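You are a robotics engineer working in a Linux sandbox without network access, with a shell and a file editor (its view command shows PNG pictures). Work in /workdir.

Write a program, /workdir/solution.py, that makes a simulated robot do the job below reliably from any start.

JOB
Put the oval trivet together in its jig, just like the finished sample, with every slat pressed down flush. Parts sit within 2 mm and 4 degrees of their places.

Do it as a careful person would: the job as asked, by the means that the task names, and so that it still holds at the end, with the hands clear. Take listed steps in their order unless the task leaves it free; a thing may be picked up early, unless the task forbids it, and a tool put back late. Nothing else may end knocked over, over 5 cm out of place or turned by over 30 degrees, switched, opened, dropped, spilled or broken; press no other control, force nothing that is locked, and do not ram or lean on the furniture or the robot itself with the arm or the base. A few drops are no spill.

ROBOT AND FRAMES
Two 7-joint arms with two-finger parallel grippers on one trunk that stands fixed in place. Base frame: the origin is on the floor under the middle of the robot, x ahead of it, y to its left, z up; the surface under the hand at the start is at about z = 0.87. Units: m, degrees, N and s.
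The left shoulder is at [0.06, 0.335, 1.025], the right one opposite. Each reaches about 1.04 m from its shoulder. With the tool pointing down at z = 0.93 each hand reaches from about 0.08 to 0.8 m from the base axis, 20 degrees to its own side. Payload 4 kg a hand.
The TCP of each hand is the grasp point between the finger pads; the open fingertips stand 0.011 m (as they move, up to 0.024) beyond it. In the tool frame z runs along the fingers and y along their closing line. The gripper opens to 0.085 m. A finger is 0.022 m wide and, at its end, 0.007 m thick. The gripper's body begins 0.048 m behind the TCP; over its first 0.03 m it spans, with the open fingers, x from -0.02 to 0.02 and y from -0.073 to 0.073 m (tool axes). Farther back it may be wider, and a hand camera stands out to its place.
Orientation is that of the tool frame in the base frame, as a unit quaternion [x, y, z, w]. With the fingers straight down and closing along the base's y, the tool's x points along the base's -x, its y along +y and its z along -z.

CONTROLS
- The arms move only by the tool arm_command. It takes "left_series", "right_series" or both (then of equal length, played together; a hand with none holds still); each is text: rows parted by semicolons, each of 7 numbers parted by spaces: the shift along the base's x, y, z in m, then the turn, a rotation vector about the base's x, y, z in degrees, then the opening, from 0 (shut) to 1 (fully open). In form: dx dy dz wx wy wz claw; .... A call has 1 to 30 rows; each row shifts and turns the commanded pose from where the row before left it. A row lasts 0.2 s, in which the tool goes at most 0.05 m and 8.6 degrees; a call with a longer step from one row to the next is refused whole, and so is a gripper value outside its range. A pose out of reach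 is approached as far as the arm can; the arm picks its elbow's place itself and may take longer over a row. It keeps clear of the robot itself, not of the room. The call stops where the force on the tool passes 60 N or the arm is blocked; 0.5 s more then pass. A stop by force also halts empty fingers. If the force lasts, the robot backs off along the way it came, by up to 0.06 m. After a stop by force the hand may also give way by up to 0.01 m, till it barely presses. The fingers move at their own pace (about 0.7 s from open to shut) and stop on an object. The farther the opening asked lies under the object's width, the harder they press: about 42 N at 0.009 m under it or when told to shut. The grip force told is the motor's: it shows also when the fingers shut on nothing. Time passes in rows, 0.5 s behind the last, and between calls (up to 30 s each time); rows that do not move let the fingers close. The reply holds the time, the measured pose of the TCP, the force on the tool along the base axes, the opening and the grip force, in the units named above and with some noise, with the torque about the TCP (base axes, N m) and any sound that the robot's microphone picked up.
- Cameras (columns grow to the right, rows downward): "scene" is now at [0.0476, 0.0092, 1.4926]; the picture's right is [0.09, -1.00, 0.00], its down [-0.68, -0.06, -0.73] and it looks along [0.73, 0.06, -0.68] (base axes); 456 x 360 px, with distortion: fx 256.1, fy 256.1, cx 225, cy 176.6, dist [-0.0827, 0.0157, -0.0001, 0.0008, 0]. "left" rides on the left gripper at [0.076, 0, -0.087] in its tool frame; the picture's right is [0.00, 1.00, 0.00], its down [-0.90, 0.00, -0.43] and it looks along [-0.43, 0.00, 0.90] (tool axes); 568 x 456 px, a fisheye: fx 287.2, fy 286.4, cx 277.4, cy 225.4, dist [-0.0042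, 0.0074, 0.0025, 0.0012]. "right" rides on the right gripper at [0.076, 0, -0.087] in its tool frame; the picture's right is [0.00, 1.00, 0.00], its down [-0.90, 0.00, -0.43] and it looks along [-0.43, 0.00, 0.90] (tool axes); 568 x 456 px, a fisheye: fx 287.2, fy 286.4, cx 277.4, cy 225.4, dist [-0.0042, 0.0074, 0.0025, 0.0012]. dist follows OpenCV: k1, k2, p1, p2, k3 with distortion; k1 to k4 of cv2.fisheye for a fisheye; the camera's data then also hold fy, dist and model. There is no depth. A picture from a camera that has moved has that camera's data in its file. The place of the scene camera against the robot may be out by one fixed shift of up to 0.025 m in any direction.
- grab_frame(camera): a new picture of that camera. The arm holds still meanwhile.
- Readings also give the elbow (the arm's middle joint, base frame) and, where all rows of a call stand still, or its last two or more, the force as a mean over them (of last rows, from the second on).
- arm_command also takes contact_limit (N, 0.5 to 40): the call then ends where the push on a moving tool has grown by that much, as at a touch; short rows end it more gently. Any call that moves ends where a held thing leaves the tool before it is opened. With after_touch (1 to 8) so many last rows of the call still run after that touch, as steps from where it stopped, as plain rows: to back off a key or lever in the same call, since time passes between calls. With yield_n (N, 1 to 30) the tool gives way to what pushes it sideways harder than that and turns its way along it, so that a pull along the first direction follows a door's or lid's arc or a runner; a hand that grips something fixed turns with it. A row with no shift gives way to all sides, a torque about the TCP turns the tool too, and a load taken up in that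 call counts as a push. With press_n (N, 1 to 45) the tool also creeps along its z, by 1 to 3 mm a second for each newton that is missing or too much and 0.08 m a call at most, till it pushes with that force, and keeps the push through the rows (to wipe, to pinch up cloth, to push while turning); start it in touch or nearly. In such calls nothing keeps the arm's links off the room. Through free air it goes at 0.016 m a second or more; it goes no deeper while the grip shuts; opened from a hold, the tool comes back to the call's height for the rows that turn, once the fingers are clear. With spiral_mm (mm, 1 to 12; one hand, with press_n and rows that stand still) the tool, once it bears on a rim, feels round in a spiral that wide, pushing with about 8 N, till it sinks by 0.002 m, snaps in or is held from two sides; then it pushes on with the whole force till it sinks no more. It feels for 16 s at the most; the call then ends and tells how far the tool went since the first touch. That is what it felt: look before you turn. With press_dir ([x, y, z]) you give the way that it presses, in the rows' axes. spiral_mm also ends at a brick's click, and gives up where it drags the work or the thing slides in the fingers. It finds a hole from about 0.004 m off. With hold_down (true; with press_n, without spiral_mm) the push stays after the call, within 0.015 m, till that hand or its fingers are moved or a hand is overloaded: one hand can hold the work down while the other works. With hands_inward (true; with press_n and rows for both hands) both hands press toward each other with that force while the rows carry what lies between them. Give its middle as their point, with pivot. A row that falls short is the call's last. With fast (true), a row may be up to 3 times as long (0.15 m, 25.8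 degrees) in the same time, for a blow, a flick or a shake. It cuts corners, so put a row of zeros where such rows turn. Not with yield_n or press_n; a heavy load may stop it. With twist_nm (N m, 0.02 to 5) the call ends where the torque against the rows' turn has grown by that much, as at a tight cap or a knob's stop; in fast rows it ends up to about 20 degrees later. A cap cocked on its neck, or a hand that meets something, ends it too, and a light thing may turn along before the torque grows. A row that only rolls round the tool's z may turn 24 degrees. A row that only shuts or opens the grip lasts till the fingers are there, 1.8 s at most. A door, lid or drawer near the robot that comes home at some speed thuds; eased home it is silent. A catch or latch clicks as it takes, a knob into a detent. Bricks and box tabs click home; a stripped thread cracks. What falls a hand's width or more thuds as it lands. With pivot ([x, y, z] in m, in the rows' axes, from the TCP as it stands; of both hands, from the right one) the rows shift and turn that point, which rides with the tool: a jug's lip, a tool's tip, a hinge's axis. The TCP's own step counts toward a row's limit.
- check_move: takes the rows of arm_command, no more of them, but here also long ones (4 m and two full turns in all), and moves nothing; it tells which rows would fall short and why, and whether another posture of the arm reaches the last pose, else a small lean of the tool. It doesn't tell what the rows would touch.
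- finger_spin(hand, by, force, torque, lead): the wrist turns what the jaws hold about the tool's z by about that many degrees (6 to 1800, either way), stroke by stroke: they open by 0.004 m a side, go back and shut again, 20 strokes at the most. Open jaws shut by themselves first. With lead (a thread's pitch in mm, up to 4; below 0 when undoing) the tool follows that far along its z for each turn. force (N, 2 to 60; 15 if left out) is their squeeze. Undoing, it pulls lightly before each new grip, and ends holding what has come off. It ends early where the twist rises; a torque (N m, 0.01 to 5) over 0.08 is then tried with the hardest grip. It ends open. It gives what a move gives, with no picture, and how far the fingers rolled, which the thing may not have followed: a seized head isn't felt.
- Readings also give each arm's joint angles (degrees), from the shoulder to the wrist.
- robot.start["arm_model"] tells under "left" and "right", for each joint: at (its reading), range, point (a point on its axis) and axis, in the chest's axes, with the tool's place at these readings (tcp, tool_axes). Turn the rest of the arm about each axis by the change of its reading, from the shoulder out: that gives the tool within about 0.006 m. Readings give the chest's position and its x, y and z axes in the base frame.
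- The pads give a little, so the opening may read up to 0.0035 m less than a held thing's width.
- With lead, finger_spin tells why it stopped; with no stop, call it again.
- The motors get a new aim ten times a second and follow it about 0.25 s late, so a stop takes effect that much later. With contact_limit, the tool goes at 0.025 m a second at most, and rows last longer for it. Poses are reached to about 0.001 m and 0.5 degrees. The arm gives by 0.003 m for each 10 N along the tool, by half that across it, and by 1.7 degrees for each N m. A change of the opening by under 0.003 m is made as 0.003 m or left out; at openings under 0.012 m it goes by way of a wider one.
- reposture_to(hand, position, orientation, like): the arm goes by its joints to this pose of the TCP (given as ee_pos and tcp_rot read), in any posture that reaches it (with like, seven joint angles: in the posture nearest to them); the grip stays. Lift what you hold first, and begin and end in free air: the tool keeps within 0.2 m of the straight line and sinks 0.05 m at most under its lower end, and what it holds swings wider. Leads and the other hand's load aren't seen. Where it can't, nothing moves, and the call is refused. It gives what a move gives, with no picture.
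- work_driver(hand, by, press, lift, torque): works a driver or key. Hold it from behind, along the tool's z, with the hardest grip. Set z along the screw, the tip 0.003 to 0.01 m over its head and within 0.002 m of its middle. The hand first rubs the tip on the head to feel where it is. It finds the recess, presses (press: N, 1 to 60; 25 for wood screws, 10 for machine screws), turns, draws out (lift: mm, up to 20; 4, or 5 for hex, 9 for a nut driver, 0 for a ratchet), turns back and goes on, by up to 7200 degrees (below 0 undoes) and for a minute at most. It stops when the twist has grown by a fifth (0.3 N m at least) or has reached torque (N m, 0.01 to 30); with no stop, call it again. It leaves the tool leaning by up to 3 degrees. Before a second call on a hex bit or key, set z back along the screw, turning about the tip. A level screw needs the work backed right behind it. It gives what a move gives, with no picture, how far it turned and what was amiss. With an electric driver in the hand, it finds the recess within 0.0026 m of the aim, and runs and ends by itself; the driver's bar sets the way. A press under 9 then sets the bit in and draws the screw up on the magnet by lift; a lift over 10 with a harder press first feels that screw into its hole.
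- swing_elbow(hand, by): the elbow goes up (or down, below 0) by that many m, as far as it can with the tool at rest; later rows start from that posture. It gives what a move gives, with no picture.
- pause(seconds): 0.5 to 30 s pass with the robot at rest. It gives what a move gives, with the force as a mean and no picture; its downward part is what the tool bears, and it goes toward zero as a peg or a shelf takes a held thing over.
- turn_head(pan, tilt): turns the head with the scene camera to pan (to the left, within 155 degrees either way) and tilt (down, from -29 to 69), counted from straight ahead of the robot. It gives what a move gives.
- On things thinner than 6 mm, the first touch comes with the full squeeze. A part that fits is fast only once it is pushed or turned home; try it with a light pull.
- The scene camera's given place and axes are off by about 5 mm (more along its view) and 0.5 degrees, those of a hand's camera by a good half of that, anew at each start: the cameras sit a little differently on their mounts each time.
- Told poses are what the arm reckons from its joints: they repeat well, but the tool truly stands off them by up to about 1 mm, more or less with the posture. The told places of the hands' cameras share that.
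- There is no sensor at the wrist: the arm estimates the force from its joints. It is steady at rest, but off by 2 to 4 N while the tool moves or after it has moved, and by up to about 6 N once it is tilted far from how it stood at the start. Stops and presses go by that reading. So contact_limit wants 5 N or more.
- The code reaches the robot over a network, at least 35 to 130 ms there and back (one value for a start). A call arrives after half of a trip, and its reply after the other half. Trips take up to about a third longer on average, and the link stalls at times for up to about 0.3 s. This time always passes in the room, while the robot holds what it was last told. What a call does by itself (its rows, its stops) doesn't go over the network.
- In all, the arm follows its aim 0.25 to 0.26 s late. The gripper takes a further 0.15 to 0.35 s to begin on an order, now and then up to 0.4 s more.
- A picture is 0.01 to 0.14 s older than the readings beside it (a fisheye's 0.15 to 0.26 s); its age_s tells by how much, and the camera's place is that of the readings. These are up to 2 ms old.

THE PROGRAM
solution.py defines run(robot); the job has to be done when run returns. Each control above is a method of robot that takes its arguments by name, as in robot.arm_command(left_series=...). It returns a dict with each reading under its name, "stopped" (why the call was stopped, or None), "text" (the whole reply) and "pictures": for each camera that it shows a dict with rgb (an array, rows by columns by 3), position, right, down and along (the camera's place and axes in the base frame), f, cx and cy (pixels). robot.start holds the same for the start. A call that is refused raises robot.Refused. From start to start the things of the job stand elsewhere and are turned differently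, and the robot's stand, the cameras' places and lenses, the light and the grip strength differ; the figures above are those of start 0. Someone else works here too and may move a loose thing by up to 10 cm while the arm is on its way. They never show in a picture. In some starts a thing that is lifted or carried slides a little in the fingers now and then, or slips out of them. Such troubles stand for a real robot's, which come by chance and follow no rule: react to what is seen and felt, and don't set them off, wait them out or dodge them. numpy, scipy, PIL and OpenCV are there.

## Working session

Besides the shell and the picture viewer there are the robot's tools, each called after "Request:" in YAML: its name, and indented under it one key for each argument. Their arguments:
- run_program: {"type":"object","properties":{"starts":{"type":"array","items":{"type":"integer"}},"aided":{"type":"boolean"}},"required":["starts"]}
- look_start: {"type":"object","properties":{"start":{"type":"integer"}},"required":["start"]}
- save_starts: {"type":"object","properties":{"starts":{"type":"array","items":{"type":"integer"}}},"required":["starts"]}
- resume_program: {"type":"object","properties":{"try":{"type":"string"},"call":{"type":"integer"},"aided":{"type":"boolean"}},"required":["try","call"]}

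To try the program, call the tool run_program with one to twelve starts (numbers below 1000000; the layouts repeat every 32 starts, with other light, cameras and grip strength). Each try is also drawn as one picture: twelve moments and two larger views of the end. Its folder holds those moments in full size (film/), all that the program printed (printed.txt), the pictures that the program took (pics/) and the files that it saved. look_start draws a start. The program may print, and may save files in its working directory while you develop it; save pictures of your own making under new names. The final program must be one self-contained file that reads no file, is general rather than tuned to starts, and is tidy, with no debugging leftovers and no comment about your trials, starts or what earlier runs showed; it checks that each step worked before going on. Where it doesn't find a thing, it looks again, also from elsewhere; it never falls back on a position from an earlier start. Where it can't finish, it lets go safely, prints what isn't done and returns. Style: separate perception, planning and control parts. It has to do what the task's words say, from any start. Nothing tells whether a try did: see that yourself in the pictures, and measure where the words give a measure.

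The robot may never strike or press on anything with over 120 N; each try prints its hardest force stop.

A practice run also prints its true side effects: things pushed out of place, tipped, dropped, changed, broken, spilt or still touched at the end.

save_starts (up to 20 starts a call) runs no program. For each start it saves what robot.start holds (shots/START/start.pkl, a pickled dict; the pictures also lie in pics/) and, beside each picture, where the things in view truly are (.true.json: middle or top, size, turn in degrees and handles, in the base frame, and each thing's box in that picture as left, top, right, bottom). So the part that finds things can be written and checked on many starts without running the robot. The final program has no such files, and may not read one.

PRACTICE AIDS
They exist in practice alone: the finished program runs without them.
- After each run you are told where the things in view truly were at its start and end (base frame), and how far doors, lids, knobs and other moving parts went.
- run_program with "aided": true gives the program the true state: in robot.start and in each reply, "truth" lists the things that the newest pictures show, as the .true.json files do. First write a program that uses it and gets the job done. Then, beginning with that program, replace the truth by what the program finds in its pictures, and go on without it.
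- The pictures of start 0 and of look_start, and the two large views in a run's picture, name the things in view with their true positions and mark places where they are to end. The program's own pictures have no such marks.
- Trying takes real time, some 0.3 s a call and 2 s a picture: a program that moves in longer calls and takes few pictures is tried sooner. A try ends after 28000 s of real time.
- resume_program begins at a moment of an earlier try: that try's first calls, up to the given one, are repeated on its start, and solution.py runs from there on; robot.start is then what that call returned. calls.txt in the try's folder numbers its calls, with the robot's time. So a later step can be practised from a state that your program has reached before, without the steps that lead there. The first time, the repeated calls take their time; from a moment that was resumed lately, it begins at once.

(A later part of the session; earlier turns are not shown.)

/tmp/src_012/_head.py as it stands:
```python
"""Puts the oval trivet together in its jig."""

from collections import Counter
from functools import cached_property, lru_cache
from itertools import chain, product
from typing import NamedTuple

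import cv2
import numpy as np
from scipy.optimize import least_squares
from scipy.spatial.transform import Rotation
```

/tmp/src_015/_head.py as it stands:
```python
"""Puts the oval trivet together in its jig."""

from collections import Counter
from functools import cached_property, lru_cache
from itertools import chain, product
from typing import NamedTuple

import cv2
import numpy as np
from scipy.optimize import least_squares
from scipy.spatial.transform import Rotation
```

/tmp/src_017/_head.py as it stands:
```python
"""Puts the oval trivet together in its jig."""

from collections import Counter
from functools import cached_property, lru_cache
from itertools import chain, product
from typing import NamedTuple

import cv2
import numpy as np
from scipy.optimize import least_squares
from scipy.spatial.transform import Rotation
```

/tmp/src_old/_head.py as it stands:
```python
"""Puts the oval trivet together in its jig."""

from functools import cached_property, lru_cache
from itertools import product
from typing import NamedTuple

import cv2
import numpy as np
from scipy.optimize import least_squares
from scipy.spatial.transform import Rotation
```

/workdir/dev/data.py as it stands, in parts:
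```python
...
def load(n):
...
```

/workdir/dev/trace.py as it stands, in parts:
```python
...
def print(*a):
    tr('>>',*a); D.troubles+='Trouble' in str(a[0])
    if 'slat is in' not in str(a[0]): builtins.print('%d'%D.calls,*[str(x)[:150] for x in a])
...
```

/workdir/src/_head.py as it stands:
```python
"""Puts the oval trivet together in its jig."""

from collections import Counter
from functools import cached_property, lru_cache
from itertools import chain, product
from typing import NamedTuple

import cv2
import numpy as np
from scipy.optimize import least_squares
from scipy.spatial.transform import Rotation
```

```bash
cd /workdir; sed -n '/^492 /,/^503 /p' runs/017_start12/trace.txt | cut -c1-200; python3 - <<'EOF'
import pickle,os
L=pickle.load(open('runs/017_start6/log.pkl','rb'))
for l in L:
    if 320<l['call']<470:
        t=[t for t in l['truth'] if t['name'].startswith(('padauk','trivet jig'))]
        print(l['call'],l['hand'],[(x['name'][:6],x['centre'],x['yaw'],x['tilt']) for x in t])
EOF
ls runs/017_start6/pics | grep -E '^(39|40|41|42|43)[0-9]_.*png' | tr '\n' ' '; grep -E '^(40[5-9]|41[0-9]|42[0-9]) ' runs/017_start6/trace.txt | cut -c1-220
```

```text
492 964s    press 18: 0.4 F [-1.0  1.0 17.3]
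497 972s    press 9: 9.8 F [-1.9  0.6  9.0]
498 974s    STOP stopped in row 5 (right hand): the force on the tool passed its limit at 60 N (the readings are from after the stop); the commanded pose is now the measured one
498 974s    press 18: -0.2 F [0.6 0.4 1.7]
499 975s >> The cherry slat is in (8 of 12).
499 975s == cherry right tooth 17 lean 35 roll 0 op 26 cost 0.5 from [ 715.7 -482.0  891.6] to 9
502 980s   confirm True (0.96 1.00 90) [-0.5  0.2 -0.0  0.0  0.0 -0.1] true-est [-0.2  0.9 -0.5]
508 992s   held (0.89 1.00 71)  [-0.3  0.1  0.2  0.1 -0.0  0.5] true-est [-1.1  0.8  0.5]
508 992s   jig  (0.83 0.85 851) [ 0.6 -0.9 -0.0  0.1  0.1  0.1]
509 994s   lined [-0.1  0.6 -0.9  0.0 -0.0  0.1]
510 994s   held (0.84 0.93 69)  [-0.0  0.1  0.0  0.1 -0.0  0.0] true-est [-0.7  0.4 -0.1]
510 994s   jig  (0.86 0.84 881) [ 0.2 -0.6 -0.1  0.0  0.1  0.0]
513 997s   lined [ 0.0 -0.1  0.2  0.1 -0.0  0.1]
514 999s    STOP stopped in row 4 (right hand): the force on the tool changed by as much as was asked; the commanded pose now lies on the row's line, as far along as the tool got
515 1001s    press 12: [ 0.9  0.0 10.2 -0.7 -0.1] F [0.3 1.1 8.1]
516 1003s    press 24: [ 1.0  0.4  9.4 -1.7 -0.0] F [-3.3  0.9 22.7]
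518 1013s    press S2: [ 1.2 -0.1  4.7  2.1  0.1] F [2.1 2.9 1.3]
519 1015s    press 12: [ 1.3 -0.0  4.6  2.0  0.2] F [ 0.2  1.3 11.0]
520 1017s    press 24: [1.4 0.2 4.0 1.3 0.3] F [-0.4  0.5 22.5]
527 1029s    press 9: 0.5 F [1.9 1.0 8.1]
528 1031s    press 18: 0.2 F [-1.1 -0.4 17.5]
533 1039s    press 9: 1.9 F [-0.2  3.7  3.1]
534 1041s    press 18: -0.5 F [-2.2  0.9 17.4]
536 1044s >> The cherry slat is in (9 of 12).
536 1044s == short walnut right tooth 17 lean 35 roll 0 op 26 cost 0.4 from [ 715.7 -397.5  891.0] to 10
539 1049s   confirm True (0.84 1.00 70) [-0.6  0.0 -0.1  0.0 -0.0  0.1] true-est [-0.0  0.5  0.1]
546 1061s   held (1.00 1.00 21)  [ 0.1 -0.5 -0.0  0.0  0.0 -0.2] true-est [-0.2  1.3  0.8]
546 1061s   jig  (0.79 0.82 1030) [-0.0  0.4  0.2 -0.3 -0.1  0.0]
547 1063s   lined [ 0.4  0.7 -0.4  0.0  0.2 -0.1]
548 1063s   held (0.95 1.00 21)  [ 0.0  0.0 -0.0  0.0  0.0  0.1] true-est [0.1 1.0 0.8]
548 1063s   jig  (0.78 0.80 1027) [ 0.0  0.4  0.2 -0.2 -0.0 -0.0]
551 1067s   lined [ 0.1 -0.3  0.8 -0.0  0.2  0.2]
552 1068s    STOP stopped in row 5 (right hand): the force on the tool changed by as much as was asked; the commanded pose now lies on the row's line, as far along as the tool got
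553 1070s    press 12: [ 0.8  1.3 14.6 -0.7 -0.3] F [-3.0  3.0 10.1]
554 1072s    press 24: [ 0.9  1.6  9.9 -1.5 -0.3] F [-2.3  0.8 22.0]
556 1091s    press S2: [-0.1 -0.2  8.2 -0.4 -0.7] F [ 2.9  0.1 12.2]
557 1093s    press 12: [ 0.1 -0.5  7.6  0.5 -1.4] F [ 1.8  0.7 12.8]
558 1095s    press 24: [ 1.5 -0.7  2.0 -0.3 -0.7] F [ 4.6 -0.2 17.9]
565 1106s    press 9: 3.6 F [ 0.7 -0.5  5.9]
566 1108s    press 18: 2.9 F [-2.1 -0.8 16.5]
571 1116s    press 9: 9.9 F [-0.2  2.9  7.9]
572 1118s    press 18: -0.5 F [-0.5  2.7  8.3]
576 1124s    press 9: -0.5 F [-2.0  1.9  8.8]
577 1126s    press 18: -0.6 F [-3.1  0.9 17.6]
578 1128s    press 26: -1.0 F [-3.0  0.5 25.4]
581 1132s >> The short walnut slat is in (10 of 12).
581 1132s == short walnut right tooth 17 lean 35 roll 18 op 26 cost 2.0 from [ 715.8 -272.4  891.3] to 11
584 1136s   confirm True (0.75 0.69 100) [-0.5 -0.3 -0.1  0.2 -0.0 -0.1] true-est [-0.4  1.7 -0.1]
592 1150s   held (0.90 1.00 21)  [ 0.3 -0.5 -0.1  0.0  0.0 -0.4] true-est [-0.1  0.8 -1.1]
592 1150s   jig  (0.84 0.82 1010) [ 0.3 -0.1  0.5  0.1  0.1  0.0]
593 1152s   lined [-0.0  0.1  0.1  0.2 -0.2  0.1]
594 1152s   held (0.95 1.00 21)  [-0.0 -0.1 -0.1  0.0  0.0  0.0] true-est [-0.4  0.3 -0.8]
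594 1152s   jig  (0.84 0.85 989) [ 0.2 -0.4  0.4  0.0  0.2  0.0]
597 1156s   lined [-0.2 -0.0  0.4 -0.1 -0.0  0.0]
598 1158s    STOP stopped in row 5 (right hand): the force on the tool changed by as much as was asked; the commanded pose now lies on the row's line, as far along as the tool got
599 1160s    press 12: [ 1.1  0.2 14.2 -0.9  0.0] F [-1.3 -1.0  9.5]
600 1162s    press 24: [ 0.9 -0.0 -2.6 -1.5 -0.4] F [ 0.3  1.6 12.3]
607 1174s    press 9: -0.8 F [0.8 2.4 9.6]
608 1176s    press 18: -0.9 F [-0.1  2.1 17.8]
613 1184s    press 9: -0.4 F [-2.7  0.6  7.9]
614 1186s    press 18: -0.7 F [-2.7 -0.9 17.6]
616 1188s >> The short walnut slat is in (11 of 12).
616 1188s == long walnut right tooth -17 lean 25 roll -6 op 38 cost 5.2 from [ 719.2 -247.4  890.2] to [550.3 -50.4 876.0]
619 1193s   confirm True (0.85 0.82 172) [-0.5 -0.1  0.7  0.1 -0.2  0.1] true-est [-0.7 -1.2 -0.7]
625 1203s   handover ('0.8', array([380.0, 100.0, 950.0, -35.2, -35.2,  84.9]), 'left', '-51')
640 1243s    STOP stopped in row 8 (left hand): the force on the tool changed by as much as was asked; the commanded pose now lies on the row's line, as far along as the tool got
642 1247s == long walnut left tooth 17 lean 35 roll 0 op 26 cost 0.8 from [550.8 -50.2 882.0] to 7
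645 1250s   confirm True (0.84 1.00 102) [-1.8  1.2  0.0 -0.0 -0.0 -0.6] true-est [ 1.0  0.6 -0.0]
654 1266s   held (0.98 1.00 56)  [ 0.5 -0.5  0.1  0.0 -0.0  0.0] true-est [-1.0 -0.2  0.4]
654 1266s   jig  (0.81 0.84 891) [ 1.0  1.5  0.1  0.1 -0.1  0.0]
655 1268s   lined [-0.5 -0.9  0.5  0.2 -0.1  0.1]
656 1268s   held (0.93 1.00 56)  [-0.1  0.0 -0.0  0.0 -0.0  0.0] true-est [-0.7  0.6  0.4]
656 1268s   jig  (0.82 0.82 897) [-0.1  0.1  0.4  0.0  0.2  0.1]
658 1271s   lined [-0.3  0.3 -0.3  0.1  0.1 -0.0]
660 1275s    press 12: [ 1.2 -0.5  9.4 -0.6  0.1] F [-2.0 -0.1 10.4]
661 1277s    press 24: [ 1.9 -0.4  3.7 -1.2  0.2] F [-1.5  0.6 20.2]
668 1289s    press 9: 1.6 F [-1.3  0.4  8.7]
669 1291s    press 18: 1.2 F [-3.4  0.9 16.5]
674 1299s    press 9: 2.6 F [-1.3 -0.6  2.5]
675 1301s    press 18: -0.2 F [-5.1  1.3 17.1]
679 1308s    press 9: -0.5 F [-1.4  0.5  8.5]
680 1310s    press 18: -0.5 F [-3.2  1.9 17.5]
681 1312s    press 26: -0.4 F [-2.8  1.2 24.8]
684 1316s >> The long walnut slat is in (12 of 12).
696 1335s   seated 1 True (0.83 0.62 702) [-1.2  1.1  0.4]
696 1335s   seated 2 True (0.87 0.75 929) [0.1 0.7 0.0]
696 1335s   seated 3 True (0.71 0.47 678) [-0.7  0.6  1.0]
696 1335s   seated 4 True (0.74 0.51 446) [-0.7  2.2  0.5]
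696 1335s   seated 0 True (0.83 0.61 583) [-1.1  1.0  0.3]
696 1335s   seated 5 True (0.88 0.82 753) [0.1 0.4 3.0]
696 1335s   seated 6 True (0.86 0.91 547) [0.3 0.1 2.8]
696 1335s   seated 8 True (0.87 0.75 692) [0.4 0.5 2.6]
696 1335s   seated 9 True (0.84 0.76 479) [0.7 0.5 2.4]
696 1335s   seated 10 True (0.78 0.79 472) [ 0.9 -0.4  0.3]
696 1335s   seated 11 True (0.77 0.86 440) [0.5 0.8 1.0]
696 1335s   seated 7 True (0.74 0.81 735) [0.4 0.7 1.0]
696 1335s == check
699 1342s    press 9: -0.5 F [-1.7  1.1  8.3]
700 1344s    press 18: -0.6 F [-0.7  0.8 16.9]
701 1346s    press 26: -0.9 F [-1.1 -0.1 25.6]
706 1354s    press 9: -0.4 F [0.5 1.6 7.5]
707 1356s    press 18: -0.5 F [-2.7  0.7 17.3]
708 1358s    press 26: -0.6 F [-2.9  0.8 25.2]
713 1366s    press 9: -0.1 F [1.6 1.2 6.9]
714 1368s    press 18: -0.5 F [-0.5 -0.3 18.3]
715 1370s    press 26: -0.6 F [-0.7 -0.1 25.9]
720 1378s    press 9: -0.6 F [-2.0  1.7  8.9]
721 1380s    press 18: -0.7 F [-2.1  1.6 17.3]
722 1382s    press 26: -0.8 F [-1.9  1.0 25.7]
727 1390s    press 9: -0.5 F [-1.6  2.3  8.9]
728 1392s    press 18: -0.6 F [-2.9  1.5 17.2]
729 1394s    press 26: -0.9 F [-1.9  2.3 25.5]
734 1402s    press 9: -0.4 F [-1.1 -0.5  8.4]
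735 1404s    press 18: -0.5 F [-0.9 -0.9 17.3]
736 1406s    press 26: -0.7 F [-1.8 -0.3 26.0]
741 1414s    press 9: 0.1 F [-1.8  0.2  9.6]
742 1416s    press 18: -0.4 F [-2.8 -0.4 17.3]
743 1418s    press 26: -0.4 F [-3.0 -0.6 25.7]
748 1426s    press 9: -0.7 F [-0.3  1.3  8.5]
749 1428s    press 18: -0.8 F [-1.7  1.5 17.3]
750 1430s    press 26: -0.7 F [-0.5  1.5 25.4]
755 1438s    press 9: -0.8 F [-2.2  0.7  8.3]
756 1440s    press 18: -0.9 F [-1.8  0.4 17.2]
757 1442s    press 26: -1.0 F [-2.2  0.1 25.7]
762 1450s    press 9: -0.5 F [-2.3  0.6  9.2]
763 1452s    press 18: -0.6 F [-1.1  1.3 16.2]
764 1454s    press 26: -0.6 F [-3.1 -0.8 25.8]
769 1462s    press 9: -0.6 F [0.4 1.4 9.9]
770 1465s    press 18: -0.6 F [-1.1 -0.5 18.5]
771 1467s    press 26: -0.8 F [-1.1  0.9 24.9]
776 1475s    press 9: -0.7 F [-3.0  1.5  9.1]
777 1477s    press 18: -0.7 F [-3.3 -0.5 17.5]
778 1479s    press 26: -0.8 F [-1.8  0.1 25.2]
783 1487s    press 9: -0.8 F [-1.9  1.2  9.5]
784 1489s    press 18: -0.9 F [-2.6 -0.1 18.3]
785 1491s    press 26: -0.7 F [-1.3  0.0 25.4]
790 1499s    press 9: -0.9 F [-1.8  0.6  8.5]
791 1501s    press 18: -0.8 F [-3.1  0.2 17.4]
792 1503s    press 26: -0.7 F [-1.8  0.6 25.7]
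795 1507s   checked True
796 1511s >> The trivet is together.
327 left [('padauk', [0.61, 0.1, 0.913], 0.0, 13), ('trivet', [0.61, 0.1, 0.884], -90.0, 0)]
329 left [('padauk', [0.61, 0.1, 0.913], 0.0, 13), ('trivet', [0.61, 0.1, 0.884], -90.0, 0)]
331 left [('padauk', [0.61, 0.1, 0.913], 0.0, 13), ('trivet', [0.61, 0.1, 0.884], -90.0, 0)]
334 left [('padauk', [0.61, 0.1, 0.913], 0.0, 13), ('trivet', [0.61, 0.1, 0.884], -90.0, 0)]
336 left [('padauk', [0.61, 0.1, 0.913], 0.0, 13), ('trivet', [0.61, 0.1, 0.884], -90.0, 0)]
339 right [('padauk', [0.61, 0.1, 0.913], 0.0, 13), ('trivet', [0.61, 0.1, 0.884], -90.0, 0)]
353 left [('padauk', [0.61, 0.111, 0.918], 0.0, 11), ('trivet', [0.61, 0.1, 0.884], -90.0, 0)]
355 left [('padauk', [0.61, 0.111, 0.918], 0.0, 11), ('trivet', [0.61, 0.1, 0.884], -90.0, 0)]
357 left [('padauk', [0.61, 0.111, 0.918], 0.0, 11), ('trivet', [0.61, 0.1, 0.884], -90.0, 0)]
359 left [('padauk', [0.61, 0.111, 0.918], 0.0, 11), ('trivet', [0.61, 0.1, 0.884], -90.0, 0)]
361 left [('padauk', [0.61, 0.111, 0.918], 0.0, 11), ('trivet', [0.61, 0.1, 0.884], -90.0, 0)]
364 right [('padauk', [0.61, 0.111, 0.918], 0.0, 11), ('trivet', [0.61, 0.1, 0.884], -90.0, 0)]
375 left [('padauk', [0.61, 0.111, 0.918], -1.0, 11), ('trivet', [0.61, 0.1, 0.884], -90.0, 0)]
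377 left [('padauk', [0.61, 0.111, 0.918], -1.0, 11), ('trivet', [0.61, 0.1, 0.884], -90.0, 0)]
379 left [('padauk', [0.61, 0.111, 0.918], -1.0, 11), ('trivet', [0.61, 0.1, 0.884], -90.0, 0)]
381 left [('padauk', [0.61, 0.111, 0.918], -1.0, 11), ('trivet', [0.61, 0.1, 0.884], -90.0, 0)]
383 left [('padauk', [0.61, 0.111, 0.918], -1.0, 11), ('trivet', [0.61, 0.1, 0.884], -90.0, 0)]
386 right [('padauk', [0.61, 0.111, 0.918], -1.0, 11), ('trivet', [0.61, 0.1, 0.884], -90.0, 0)]
397 left [('padauk', [0.607, 0.112, 0.925], 0.0, 11), ('trivet', [0.61, 0.1, 0.884], -90.0, 0)]
399 left [('padauk', [0.607, 0.112, 0.925], 0.0, 11), ('trivet', [0.61, 0.1, 0.884], -90.0, 0)]
401 left [('padauk', [0.607, 0.112, 0.925], 0.0, 11), ('trivet', [0.61, 0.1, 0.884], -90.0, 0)]
403 left [('padauk', [0.607, 0.112, 0.925], 0.0, 11), ('trivet', [0.61, 0.1, 0.884], -90.0, 0)]
405 left [('padauk', [0.607, 0.112, 0.925], 0.0, 11), ('trivet', [0.61, 0.1, 0.884], -90.0, 0)]
408 right [('padauk', [0.607, 0.112, 0.925], 0.0, 11), ('trivet', [0.61, 0.1, 0.884], -90.0, 0)]
416 right [('padauk', [0.613, 0.1, 0.944], 0.0, 15), ('trivet', [0.628, 0.102, 0.884], -87.0, 0)]
428 left [('padauk', [0.45, 0.102, 0.897], -90.0, 9), ('trivet', [0.628, 0.102, 0.884], -87.0, 0)]
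431 left [('padauk', [0.45, 0.102, 0.897], -90.0, 9), ('trivet', [0.628, 0.102, 0.884], -87.0, 0)]
433 left [('padauk', [0.45, 0.102, 0.897], -90.0, 9), ('trivet', [0.628, 0.102, 0.884], -87.0, 0)]
435 left [('padauk', [0.45, 0.102, 0.897], -90.0, 9), ('trivet', [0.628, 0.102, 0.884], -87.0, 0)]
437 left [('padauk', [0.45, 0.102, 0.897], -90.0, 9), ('trivet', [0.628, 0.102, 0.884], -87.0, 0)]
443 right [('padauk', [0.45, 0.102, 0.897], -90.0, 9), ('trivet', [0.628, 0.102, 0.884], -87.0, 0)]
449 left [('padauk', [0.45, 0.102, 0.897], -90.0, 9), ('trivet', [0.628, 0.102, 0.884], -87.0, 0)]
451 left [('padauk', [0.45, 0.102, 0.897], -90.0, 9), ('trivet', [0.628, 0.102, 0.884], -87.0, 0)]
453 left [('padauk', [0.45, 0.102, 0.897], -90.0, 9), ('trivet', [0.628, 0.102, 0.884], -87.0, 0)]
455 left [('padauk', [0.45, 0.102, 0.897], -90.0, 9), ('trivet', [0.628, 0.102, 0.884], -87.0, 0)]
457 left [('padauk', [0.45, 0.102, 0.897], -90.0, 9), ('trivet', [0.628, 0.102, 0.884], -87.0, 0)]
459 left [('padauk', [0.45, 0.102, 0.897], -90.0, 9), ('trivet', [0.628, 0.102, 0.884], -87.0, 0)]
466 left [('padauk', [0.627, 0.102, 0.95], -176.0, 2), ('trivet', [0.628, 0.102, 0.884], -87.0, 0)]
469 left [('padauk', [0.628, 0.102, 0.933], -177.0, 6), ('trivet', [0.628, 0.102, 0.884], -87.0, 0)]
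399_left.png 401_left.png 403_left.png 405_left.png 407_left.png 411_right.png 422_left.png 424_left.png 426_left.png 428_left.png 431_left.png 434_right.png 405 714s survey [609.7 111.8] True gone [] new ['padauk [607.0 113.0 926.0] h-0 q0'] missing []
405 714s == padauk right tooth 17 lean 35 roll 0 op 26 cost 0.3 from [606.6 112.6 926.3] to 5
408 730s   confirm True (0.94 0.82 159) [-0.1 -0.6 -0.0  0.2  0.1  0.5] true-est [ 0.4  0.2 -1.4]
416 741s   held (0.60 0.00 55) WIDE [  2.4  -0.3  -5.5   0.0 -14.4  -0.3] true-est [0.1 0.9 0.1]
416 741s   jig  (0.24 0.29 674) [0.1 0.3 0.8 0.0 0.0 1.0]
416 741s >> Trouble: the jig is not where it was.
420 752s    STOP stopped in row 6 (right hand): the force on the tool changed by as much as was asked; the commanded pose now lies on the row's line, as far along as the tool got
```

```bash
cd /workdir; wc -l src/*; cat build.sh
```

```text
   11 src/_head.py
   93 src/a_geometry.py
  191 src/b_parts.py
  158 src/c_fitting.py
  254 src/d_finding.py
  106 src/e_bench.py
  418 src/f_planning.py
  160 src/g_arm.py
  409 src/h_job.py
 1800 total
#!/bin/bash
# usage: build.sh [extra files...]   -> solution.py (and dev/lib.py without extras)
cd /workdir
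{ cat src/_head.py; for f in src/[a-z]_*.py; do echo; echo; cat $f; done; } > dev/lib.py
{ cat dev/lib.py; for f in "$@"; do echo; echo; cat $f; done; } > solution.py
```

```bash
cd /workdir; cat src/h_job.py
```

```text
# ======================================================================
# Control: the job
# ======================================================================

FLUSH = 0.9 * MM
MOST_STEPS = 70


class Hold:
    """A slat in a hand. `pose` is that of the frame `stance`, within the slat's own, to which the grip refers."""

    def __init__(self, arm, kind, pose, stance):
        self.arm, self.kind, self.stance = arm, kind, stance
        self.quarters = Slat(kind, inverse(stance)).quarters
        self.width = cross_section(self.quarters)[0]
        self.in_hand = inverse(arm.pose) @ pose

    pose = property(lambda self: self.arm.pose @ self.in_hand)
    slat = property(lambda self: Slat(self.kind, self.pose @ inverse(self.stance)))

    def tool_for(self, pose):
        return pose @ inverse(self.in_hand)

    def depth(self):
        """How far the fingers reach down the slat's sides."""
        return HEIGHT / 2 - carry(inverse(self.in_hand), [-FINGER_WIDTH / 2, 0.0, fingertip(WIDTH)])[2]

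    def is_firm(self):
        return abs(self.arm.opening + 1 * MM - self.width) < 3.5 * MM

    def check(self):
        if not self.is_firm():
            raise Mishap(f"the {self.kind.name} slat is not between the fingers")


class Job:
    def __init__(self, robot):
        link = Link(robot)
        self.arms = {hand: Arm(link, hand) for hand in ("right", "left")}
        self.bench = self.planner = self.hold = self.trouble_spot = None
        self.doubts, self.lost = Counter(), Counter()
        self.searched = self.checked = False

    # ---- Getting about

    def park(self, arm):
        pose = parking_pose(arm.reach)
        if apart(arm.pose, pose) > 20 * MM:
            way = self.planner.way(arm.hand, arm.pose, pose, TRAVEL_Z) if self.planner else []
            arm.fly(*way, pose, within=10 * MM)

    def call_up(self, hand):
        """The arm of that hand, with the other one out of its way."""
        for other in self.arms.values():
            if other.hand != hand:
                self.park(other)
        return self.arms[hand]

    def travel(self, arm, target, opening, height=TRAVEL_Z, within=2.5 * MM):
        arm.wanted_opening = opening
        arm.fly(*self.planner.way(arm.hand, arm.pose, target, height))
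        arm.go(target, within=within)

    def look_from(self, arm, poses):
        pictures = []
        for pose in poses:
            arm.wanted_opening = FULL_OPENING
            arm.fly(pose, within=30 * MM)
            pictures.append(arm.look())
        return pictures

    # ---- Looking

    def set_up(self, attempt):
        """Finds the jig, and measures on it how each hand's camera sits."""
        for arm in self.arms.values():
            arm.go_home()
        jig = find_jig([self.look_from(arm, [overview(arm.reach, attempt)])[0] for arm in self.arms.values()], JIG)
        if jig is None:
            raise Mishap("the jig was not found")
        found = {}
        for hand in self.arms:
            arm = self.call_up(hand)
            views = calibration_views(arm.reach, jig, attempt * np.array([-0.015, 0.0, 0.015]))
            found[hand] = calibrate(self.look_from(arm, views), jig, CAMERA_MOUNT)
            if found[hand] is None:
                raise Mishap(f"the {hand} hand's pictures of the jig do not agree")
        self.bench = Bench(level_jig(found["right"][1]))
        self.planner = Planner(self.bench, {hand: arm.reach for hand, arm in self.arms.items()})
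        for hand, (mount, jig) in found.items():
            arm = self.arms[hand]
            arm.mount, arm.base, arm.calibrated = mount, self.bench.jig @ inverse(jig), True
        for hand in reversed(self.arms):
            self.gauge(self.call_up(hand))

    def gauge(self, arm):
        """Touches the empty jig's plate, to learn how far off this arm reckons the heights that it feels."""
        pose, = self.planner.touches(arm.hand, [self.bench.jig[:3, 3]], arm.pose)
        self.travel(arm, raised(pose, 40 * MM), 0.0)
        error = self.press_spot(arm, pose, 8 * MM, 18)[1]
        arm.touch_error = error if abs(error) < 3 * MM else 0.0
        arm.rise(50 * MM)

    def survey(self, centre, thorough):
        arm = self.call_up("left" if centre[1] > 0.0 else "right")
        views = survey_views(arm.reach, centre)
        self.travel(arm, views[0], arm.wanted_opening, within=30 * MM)
        self.bench.take_in(self.look_from(arm, views), centre, thorough)

    def search(self):
        """Looks for the missing slats: first where the trouble was, then all over the bench."""
        places = [(0.0, 0.33), (0.0, -0.33), (0.0, 0.0), (-0.2, 0.15), (-0.2, -0.15), (0.08, 0.45), (0.08, -0.45)]
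        places = [carry(self.bench.layout, [x, y, 0.0])[:2] for x, y in places]
        if self.trouble_spot is not None:
            places = [self.trouble_spot] + sorted(places, key=lambda place: np.linalg.norm(place - self.trouble_spot))
        for place in places:
            if self.bench.missing():
                self.survey(place, thorough=self.searched)
        self.searched, self.lost = True, self.bench.missing()

    def find_jig_again(self):
        arm = self.call_up("left" if self.bench.jig[1, 3] > 0.0 else "right")
        views = survey_views(arm.reach, self.bench.jig[:2, 3])
        self.travel(arm, views[0], arm.wanted_opening, within=30 * MM)
        jig = find_jig(self.look_from(arm, views), self.bench.assembly)
        if jig is not None:
            self.bench.jig = jig

    # ---- Handling a slat

    def pick(self, pick):
        arm, slat = self.call_up(pick.hand), pick.slat
        self.trouble_spot = slat.pose[:2, 3]
        self.planner.failures[pick.key] += 1
        over = raised(pick.tool, max(42 * MM, BOARD_Z + 65 * MM - pick.tool[2, 3]))
        self.travel(arm, arm.reach.nearest(over, 2 * MM), pick.opening, within=4 * MM)
        there = self.bench.confirm(slat, arm.look(), lenient=self.doubts["place", slat.kind] > 0)
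        self.doubts["place", slat.kind] = 0 if there else 1
        self.bench.forget(slat)
        if not there:
            raise Mishap(f"the {slat.kind.name} slat is not where it was")
        self.planner.snags.append(pick.tool[:3, 3])
        self.doubts["room", slat.kind] += 1
        arm.go(pick.frame @ moved(z=22 * MM) @ pick.grip.tool, step=8 * MM, within=1.5 * MM, contact_limit=12)
        arm.go(pick.tool, step=5 * MM, within=1.2 * MM, contact_limit=12)
        self.hold = Hold(arm, slat.kind, pick.frame, pick.stance)
        arm.set_opening(0.0)
        self.hold.check()
        self.planner.failures[pick.key] -= 1
        self.planner.snags.pop()
        self.doubts["room", slat.kind] = 0
        arm.rise(max(CARRY_Z - slat.pose[2, 3], 30 * MM))
        self.hold.check()

    def drag(self, drag):
        """Slides a slat out of a tight place with the fingertips, which try for its middle and then for its rims."""
        arm, slat = self.call_up(drag.hand), drag.slat
        self.bench.forget(slat)
        self.trouble_spot, self.doubts["room", slat.kind] = slat.pose[:2, 3], 0
        for aside in (0.0, 8 * MM, -8 * MM):
            pose = drag.tool @ moved(y=aside)
            self.travel(arm, raised(pose, 55 * MM), 0.0)
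            arm.follow([raised(pose, 3 * MM)], 5 * MM, contact_limit=6)
            arm.press(8)
            on_slat = abs(arm.height_over(pose)) < 3 * MM
            if on_slat:
                arm.drag(drag.shift)
                self.trouble_spot = self.trouble_spot + drag.shift[:2]
            arm.ease_off()
            arm.rise(50 * MM)
            if on_slat:
                return

    def carry_to(self, frame):
        hold = self.hold
        target = hold.arm.reach.nearest(hold.tool_for(frame), 2 * MM)
        self.travel(hold.arm, target, 0.0, target[2, 3])
        hold.check()

    def turn_over(self):
        """Hands a slat that is not upright to the other hand, which grips it a quarter turn further round."""
        hold, giver = self.hold, self.hold.arm
        plan = self.planner.handover(giver.hand, hold.kind, hold.stance, inverse(hold.in_hand))
        if plan is None:
            return
        self.carry_to(plan.frame)
        taker, frames = self.arms[plan.taker], {giver: hold.pose, self.arms[plan.taker]: hold.pose @ plan.turn}
        tool, idle = frames[taker] @ plan.grip.tool, taker
        try:
            self.travel(taker, frames[taker] @ STAND_OFF @ plan.grip.tool, HEIGHT + 18 * MM)
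            taker.go(frames[taker] @ moved(z=25 * MM) @ plan.grip.tool, step=16 * MM)
            hold.check()
            taker.go(tool, step=5 * MM, within=1.2 * MM, contact_limit=10)
            taken = Hold(taker, hold.kind, frames[taker], hold.stance @ plan.turn)
            taker.set_opening(0.0)
            taken.check()
            self.hold, idle = taken, giver
        finally:
            idle.set_opening(HEIGHT + 18 * MM)
            frame, pose = frames[idle], inverse(frames[idle]) @ idle.pose
            idle.go(frame @ moved(z=25 * MM) @ pose, frame @ STAND_OFF @ pose, step=16 * MM, within=20 * MM)
            self.park(idle)
        self.hold.check()

    def line_up(self, slot, flip, height, within):
        """Sights the held slat and the jig in one picture, and brings the slat over its slot."""
        hold, picture = self.hold, self.hold.arm.look()
        seen = sight_held(hold.kind, hold.pose, picture)
        if seen is not None:
            hold.in_hand = inverse(hold.arm.pose) @ seen
        if seen is None or hold.depth() < 6 * MM:
            raise Mishap(f"the {hold.kind.name} slat has slid in the fingers")
        jig = self.bench.sight_jig(picture, [(hold.kind.shape, seen)])
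        if jig is None:
            self.doubts["jig"] += 1
            raise Mishap("the jig is not where it was")
        goal = jig @ slot.pose @ flip
        hold.arm.go(hold.tool_for(raised(goal, height)), step=5 * MM, within=within, contact_limit=12)
        hold.check()
        return goal

    def insert(self, slot, flip):
        """Feels the held slat into its slot, till it is guided at both ends."""
        hold, arm, hover = self.hold, self.hold.arm, hover_height(slot.kind)
        rim = HEIGHT / 2 if slot.kind.upper else POCKET["height"]
        self.line_up(slot, flip, hover + 3 * MM, 1.5 * MM)
        for radius in (2, 3):
            goal = self.line_up(slot, flip, hover, 0.8 * MM)
            arm.follow([hold.tool_for(raised(goal, rim + 1 * MM))], 4 * MM, contact_limit=6)
            for attempt in range(4):
                if attempt:
                    arm.feel_around(radius)
                for force in (12, 24):
                    arm.press(force)
                height = hold.pose[2, 3] - goal[2, 3]
                arm.ease_off()
                hold.check()
                if height < (0.36 if attempt < 2 else 0.6) * rim:
                    return
            arm.go(hold.tool_for(raised(goal, hover)), step=4 * MM)
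        raise Mishap(f"the {slot.kind.name} slat does not go into its slot")

    def let_go(self):
        arm, slat = self.hold.arm, self.hold.slat
        arm.set_opening(self.hold.width + 9 * MM)
        self.hold, self.trouble_spot = None, slat.pose[:2, 3]
        arm.rise(32 * MM)
        return slat

    def set_down(self):
        """Puts the held slat on a free spot of the table."""
        hold = self.hold
        spot = self.planner.spot_for(hold.arm.hand, hold.kind, hold.quarters, inverse(hold.in_hand), hold.arm.pose)
        if spot is None:
            spot = Slat(hold.kind, hold.pose).laid_flat()
        self.carry_to(raised(spot, CARRY_Z - spot[2, 3]))
        if not hold.arm.follow([hold.tool_for(raised(spot, 18 * MM))], 5 * MM, contact_limit=8):
            hold.arm.follow([hold.tool_for(raised(spot, -12 * MM))], 3 * MM, contact_limit=6)
        hold.check()
        hold.arm.ease_off()
        slat = self.let_go()
        self.bench.loose.append(Slat(slat.kind, Slat(slat.kind, raised(slat.pose, spot[2, 3] - slat.pose[2, 3])).laid_flat()))

    def press_spot(self, arm, pose, hover, most):
        """Presses on a slat's top, harder step by step up to `most`; gives its height over flush at first and at last.

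        While the slat stands well proud the hardest step is left out, because it may give way all at once.
        """
        self.travel(arm, raised(pose, hover), 0.0, pose[2, 3] + hover + 10 * MM)
        arm.press(9, rows=10)
        first = height = arm.height_over(pose)
        for force in (18, 26, 34, 42):
            if force <= min(most, 26 if height < FLUSH else 42 if height < 3.5 * MM else 34):
                arm.press(force)
                height = arm.height_over(pose)
        arm.ease_off()
        return first, height

    def press_home(self, arm, slot):
        """Presses a slat down with shut fingertips at both ends, and counts it as in once it is flush."""
        poses = self.planner.presses(arm.hand, slot, arm.pose)
        heights = [np.inf, np.inf]
        for most in (18, 34, 42, 42):
            for end in sorted((0, 1), key=lambda end: -heights[end]):
                if heights[end] > FLUSH:
                    heights[end] = self.press_spot(arm, poses[end], 14 * MM, most)[1]
        arm.rise(22 * MM)
        if min(heights) < -3 * MM:
            raise Mishap(f"the {slot.kind.name} slat has not stayed in its slot")
        if max(heights) > FLUSH + 1.2 * MM:
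            pitch = np.degrees((heights[1] - heights[0]) / (2 * press_distance(slot.kind)))
            self.bench.loose.append(Slat(slot.kind, raised(self.bench.place_of(slot), np.mean(heights)) @ turned("y", pitch)))
            self.doubts[slot] += 1
            raise Mishap(f"the {slot.kind.name} slat does not sit flush")
        self.bench.filled.append(slot)
        print(f"The {slot.kind.name} slat is in ({len(self.bench.filled)} of {len(SLOTS)}).")

    def carry_out(self, transfer):
        self.pick(transfer.pick)
        slot = transfer.slot
        if slot is None:
            if self.hold.quarters:
                self.turn_over()
            return self.set_down()
        arm, place = self.hold.arm, self.bench.place_of(slot)
        self.carry_to(raised(transfer.goal, CARRY_Z - place[2, 3]))
        self.insert(slot, inverse(place) @ transfer.goal)
        self.let_go()
        self.press_home(arm, slot)

    def check_trivet(self):
        """Presses every upper slat once more, since one may rise as the next goes in; True if none gave way."""
        arm, settled = self.call_up("right"), True
        for count, slot in enumerate(sorted(UPPER_SLOTS, key=lambda slot: slot.pose[1, 3])):
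            for pose in self.planner.presses(arm.hand, slot, arm.pose)[::(-1) ** count]:
                first, last = self.press_spot(arm, pose, 8 * MM, 34)
                settled &= first - last < 0.9 * MM and last < FLUSH + 0.7 * MM
        arm.rise(22 * MM)
        return settled

    def look_trivet_over(self):
        """Takes those slots as open again in which the pictures do not show their slats."""
        arm, self.trouble_spot = self.call_up("right"), self.bench.jig[:2, 3]
        views = survey_views(arm.reach, self.trouble_spot)
        self.travel(arm, views[0], arm.wanted_opening, within=30 * MM)
        pictures = self.look_from(arm, views)
        self.bench.filled = [slot for slot in self.bench.filled if self.bench.shows_seated(slot, pictures)]

    def recover(self):
        """Gets the hands empty and clear after a mishap."""
        hold = self.hold
        for arm in self.arms.values():
            arm.ease_off()
        if hold and hold.is_firm():
            hold.arm.rise(max(CARRY_Z - hold.pose[2, 3], 0.0))
            self.set_down()
        elif hold:
            self.let_go()
        if self.doubts.pop("jig", 0):
            self.find_jig_again()

    # ---- The whole job

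    def step(self):
        """Does the next thing; False when nothing is left that can be done."""
        if self.bench is None:
            self.doubts["start"] += 1
            if self.doubts["start"] <= 4:
                self.set_up((self.doubts["start"] - 1) % 3)
            return self.bench is not None
        if not self.bench.open_slots():
            self.look_trivet_over()
        if not self.bench.open_slots():
            self.checked = any(self.check_trivet() for _ in range(4))
            return False
        if self.bench.missing() - self.lost:
            self.search()
        for slat in self.planner.wanted():
            if (slot := self.bench.slot_under(slat)) and self.doubts[slot] < 2:
                self.bench.forget(slat)
                arm = self.call_up("right" if slot.kind.upper else "left")
                self.travel(arm, raised(self.planner.presses(arm.hand, slot, arm.pose)[0], 40 * MM), 0.0)
                self.press_home(arm, slot)
                return True
        transfer = self.planner.next_transfer()
        if transfer and self.doubts["room", transfer.pick.slat.kind] < 3:
            self.carry_out(transfer)
            return True
        self.doubts["way"] += 1
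        drag = cheapest(map(self.planner.drag, [transfer.pick.slat] if transfer else self.planner.wanted()))
        if drag:
            self.drag(drag)
        else:
            self.doubts = Counter(way=self.doubts["way"] + 1)
            self.bench.loose, self.planner.failures, self.lost = [], Counter(), Counter()
        return self.doubts["way"] < 7

    def work(self):
        upset = False
        for _ in range(MOST_STEPS):
            try:
                if upset:
                    self.recover()
                upset = False
                if not self.step():
                    return
            except Mishap as mishap:
                print(f"Trouble: {mishap}.")
                upset = True

    def stand_clear(self):
        if self.hold:
            self.recover()
        for arm in self.arms.values():
            self.park(arm)


def run(robot):
    job = Job(robot)
    for stage in (job.work, job.stand_clear):
        try:
            stage()
        except Mishap as mishap:
            print(f"Stopped: {mishap}.")
    left = job.bench.open_slots() if job.bench else SLOTS
    if left:
        print("Not done. These slats are not in the jig: " + ", ".join(slot.kind.name for slot in left) + ".")
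    else:
        print("The trivet is together." if job.checked else "All slats are in the jig, but not all of them feel flush.")
```

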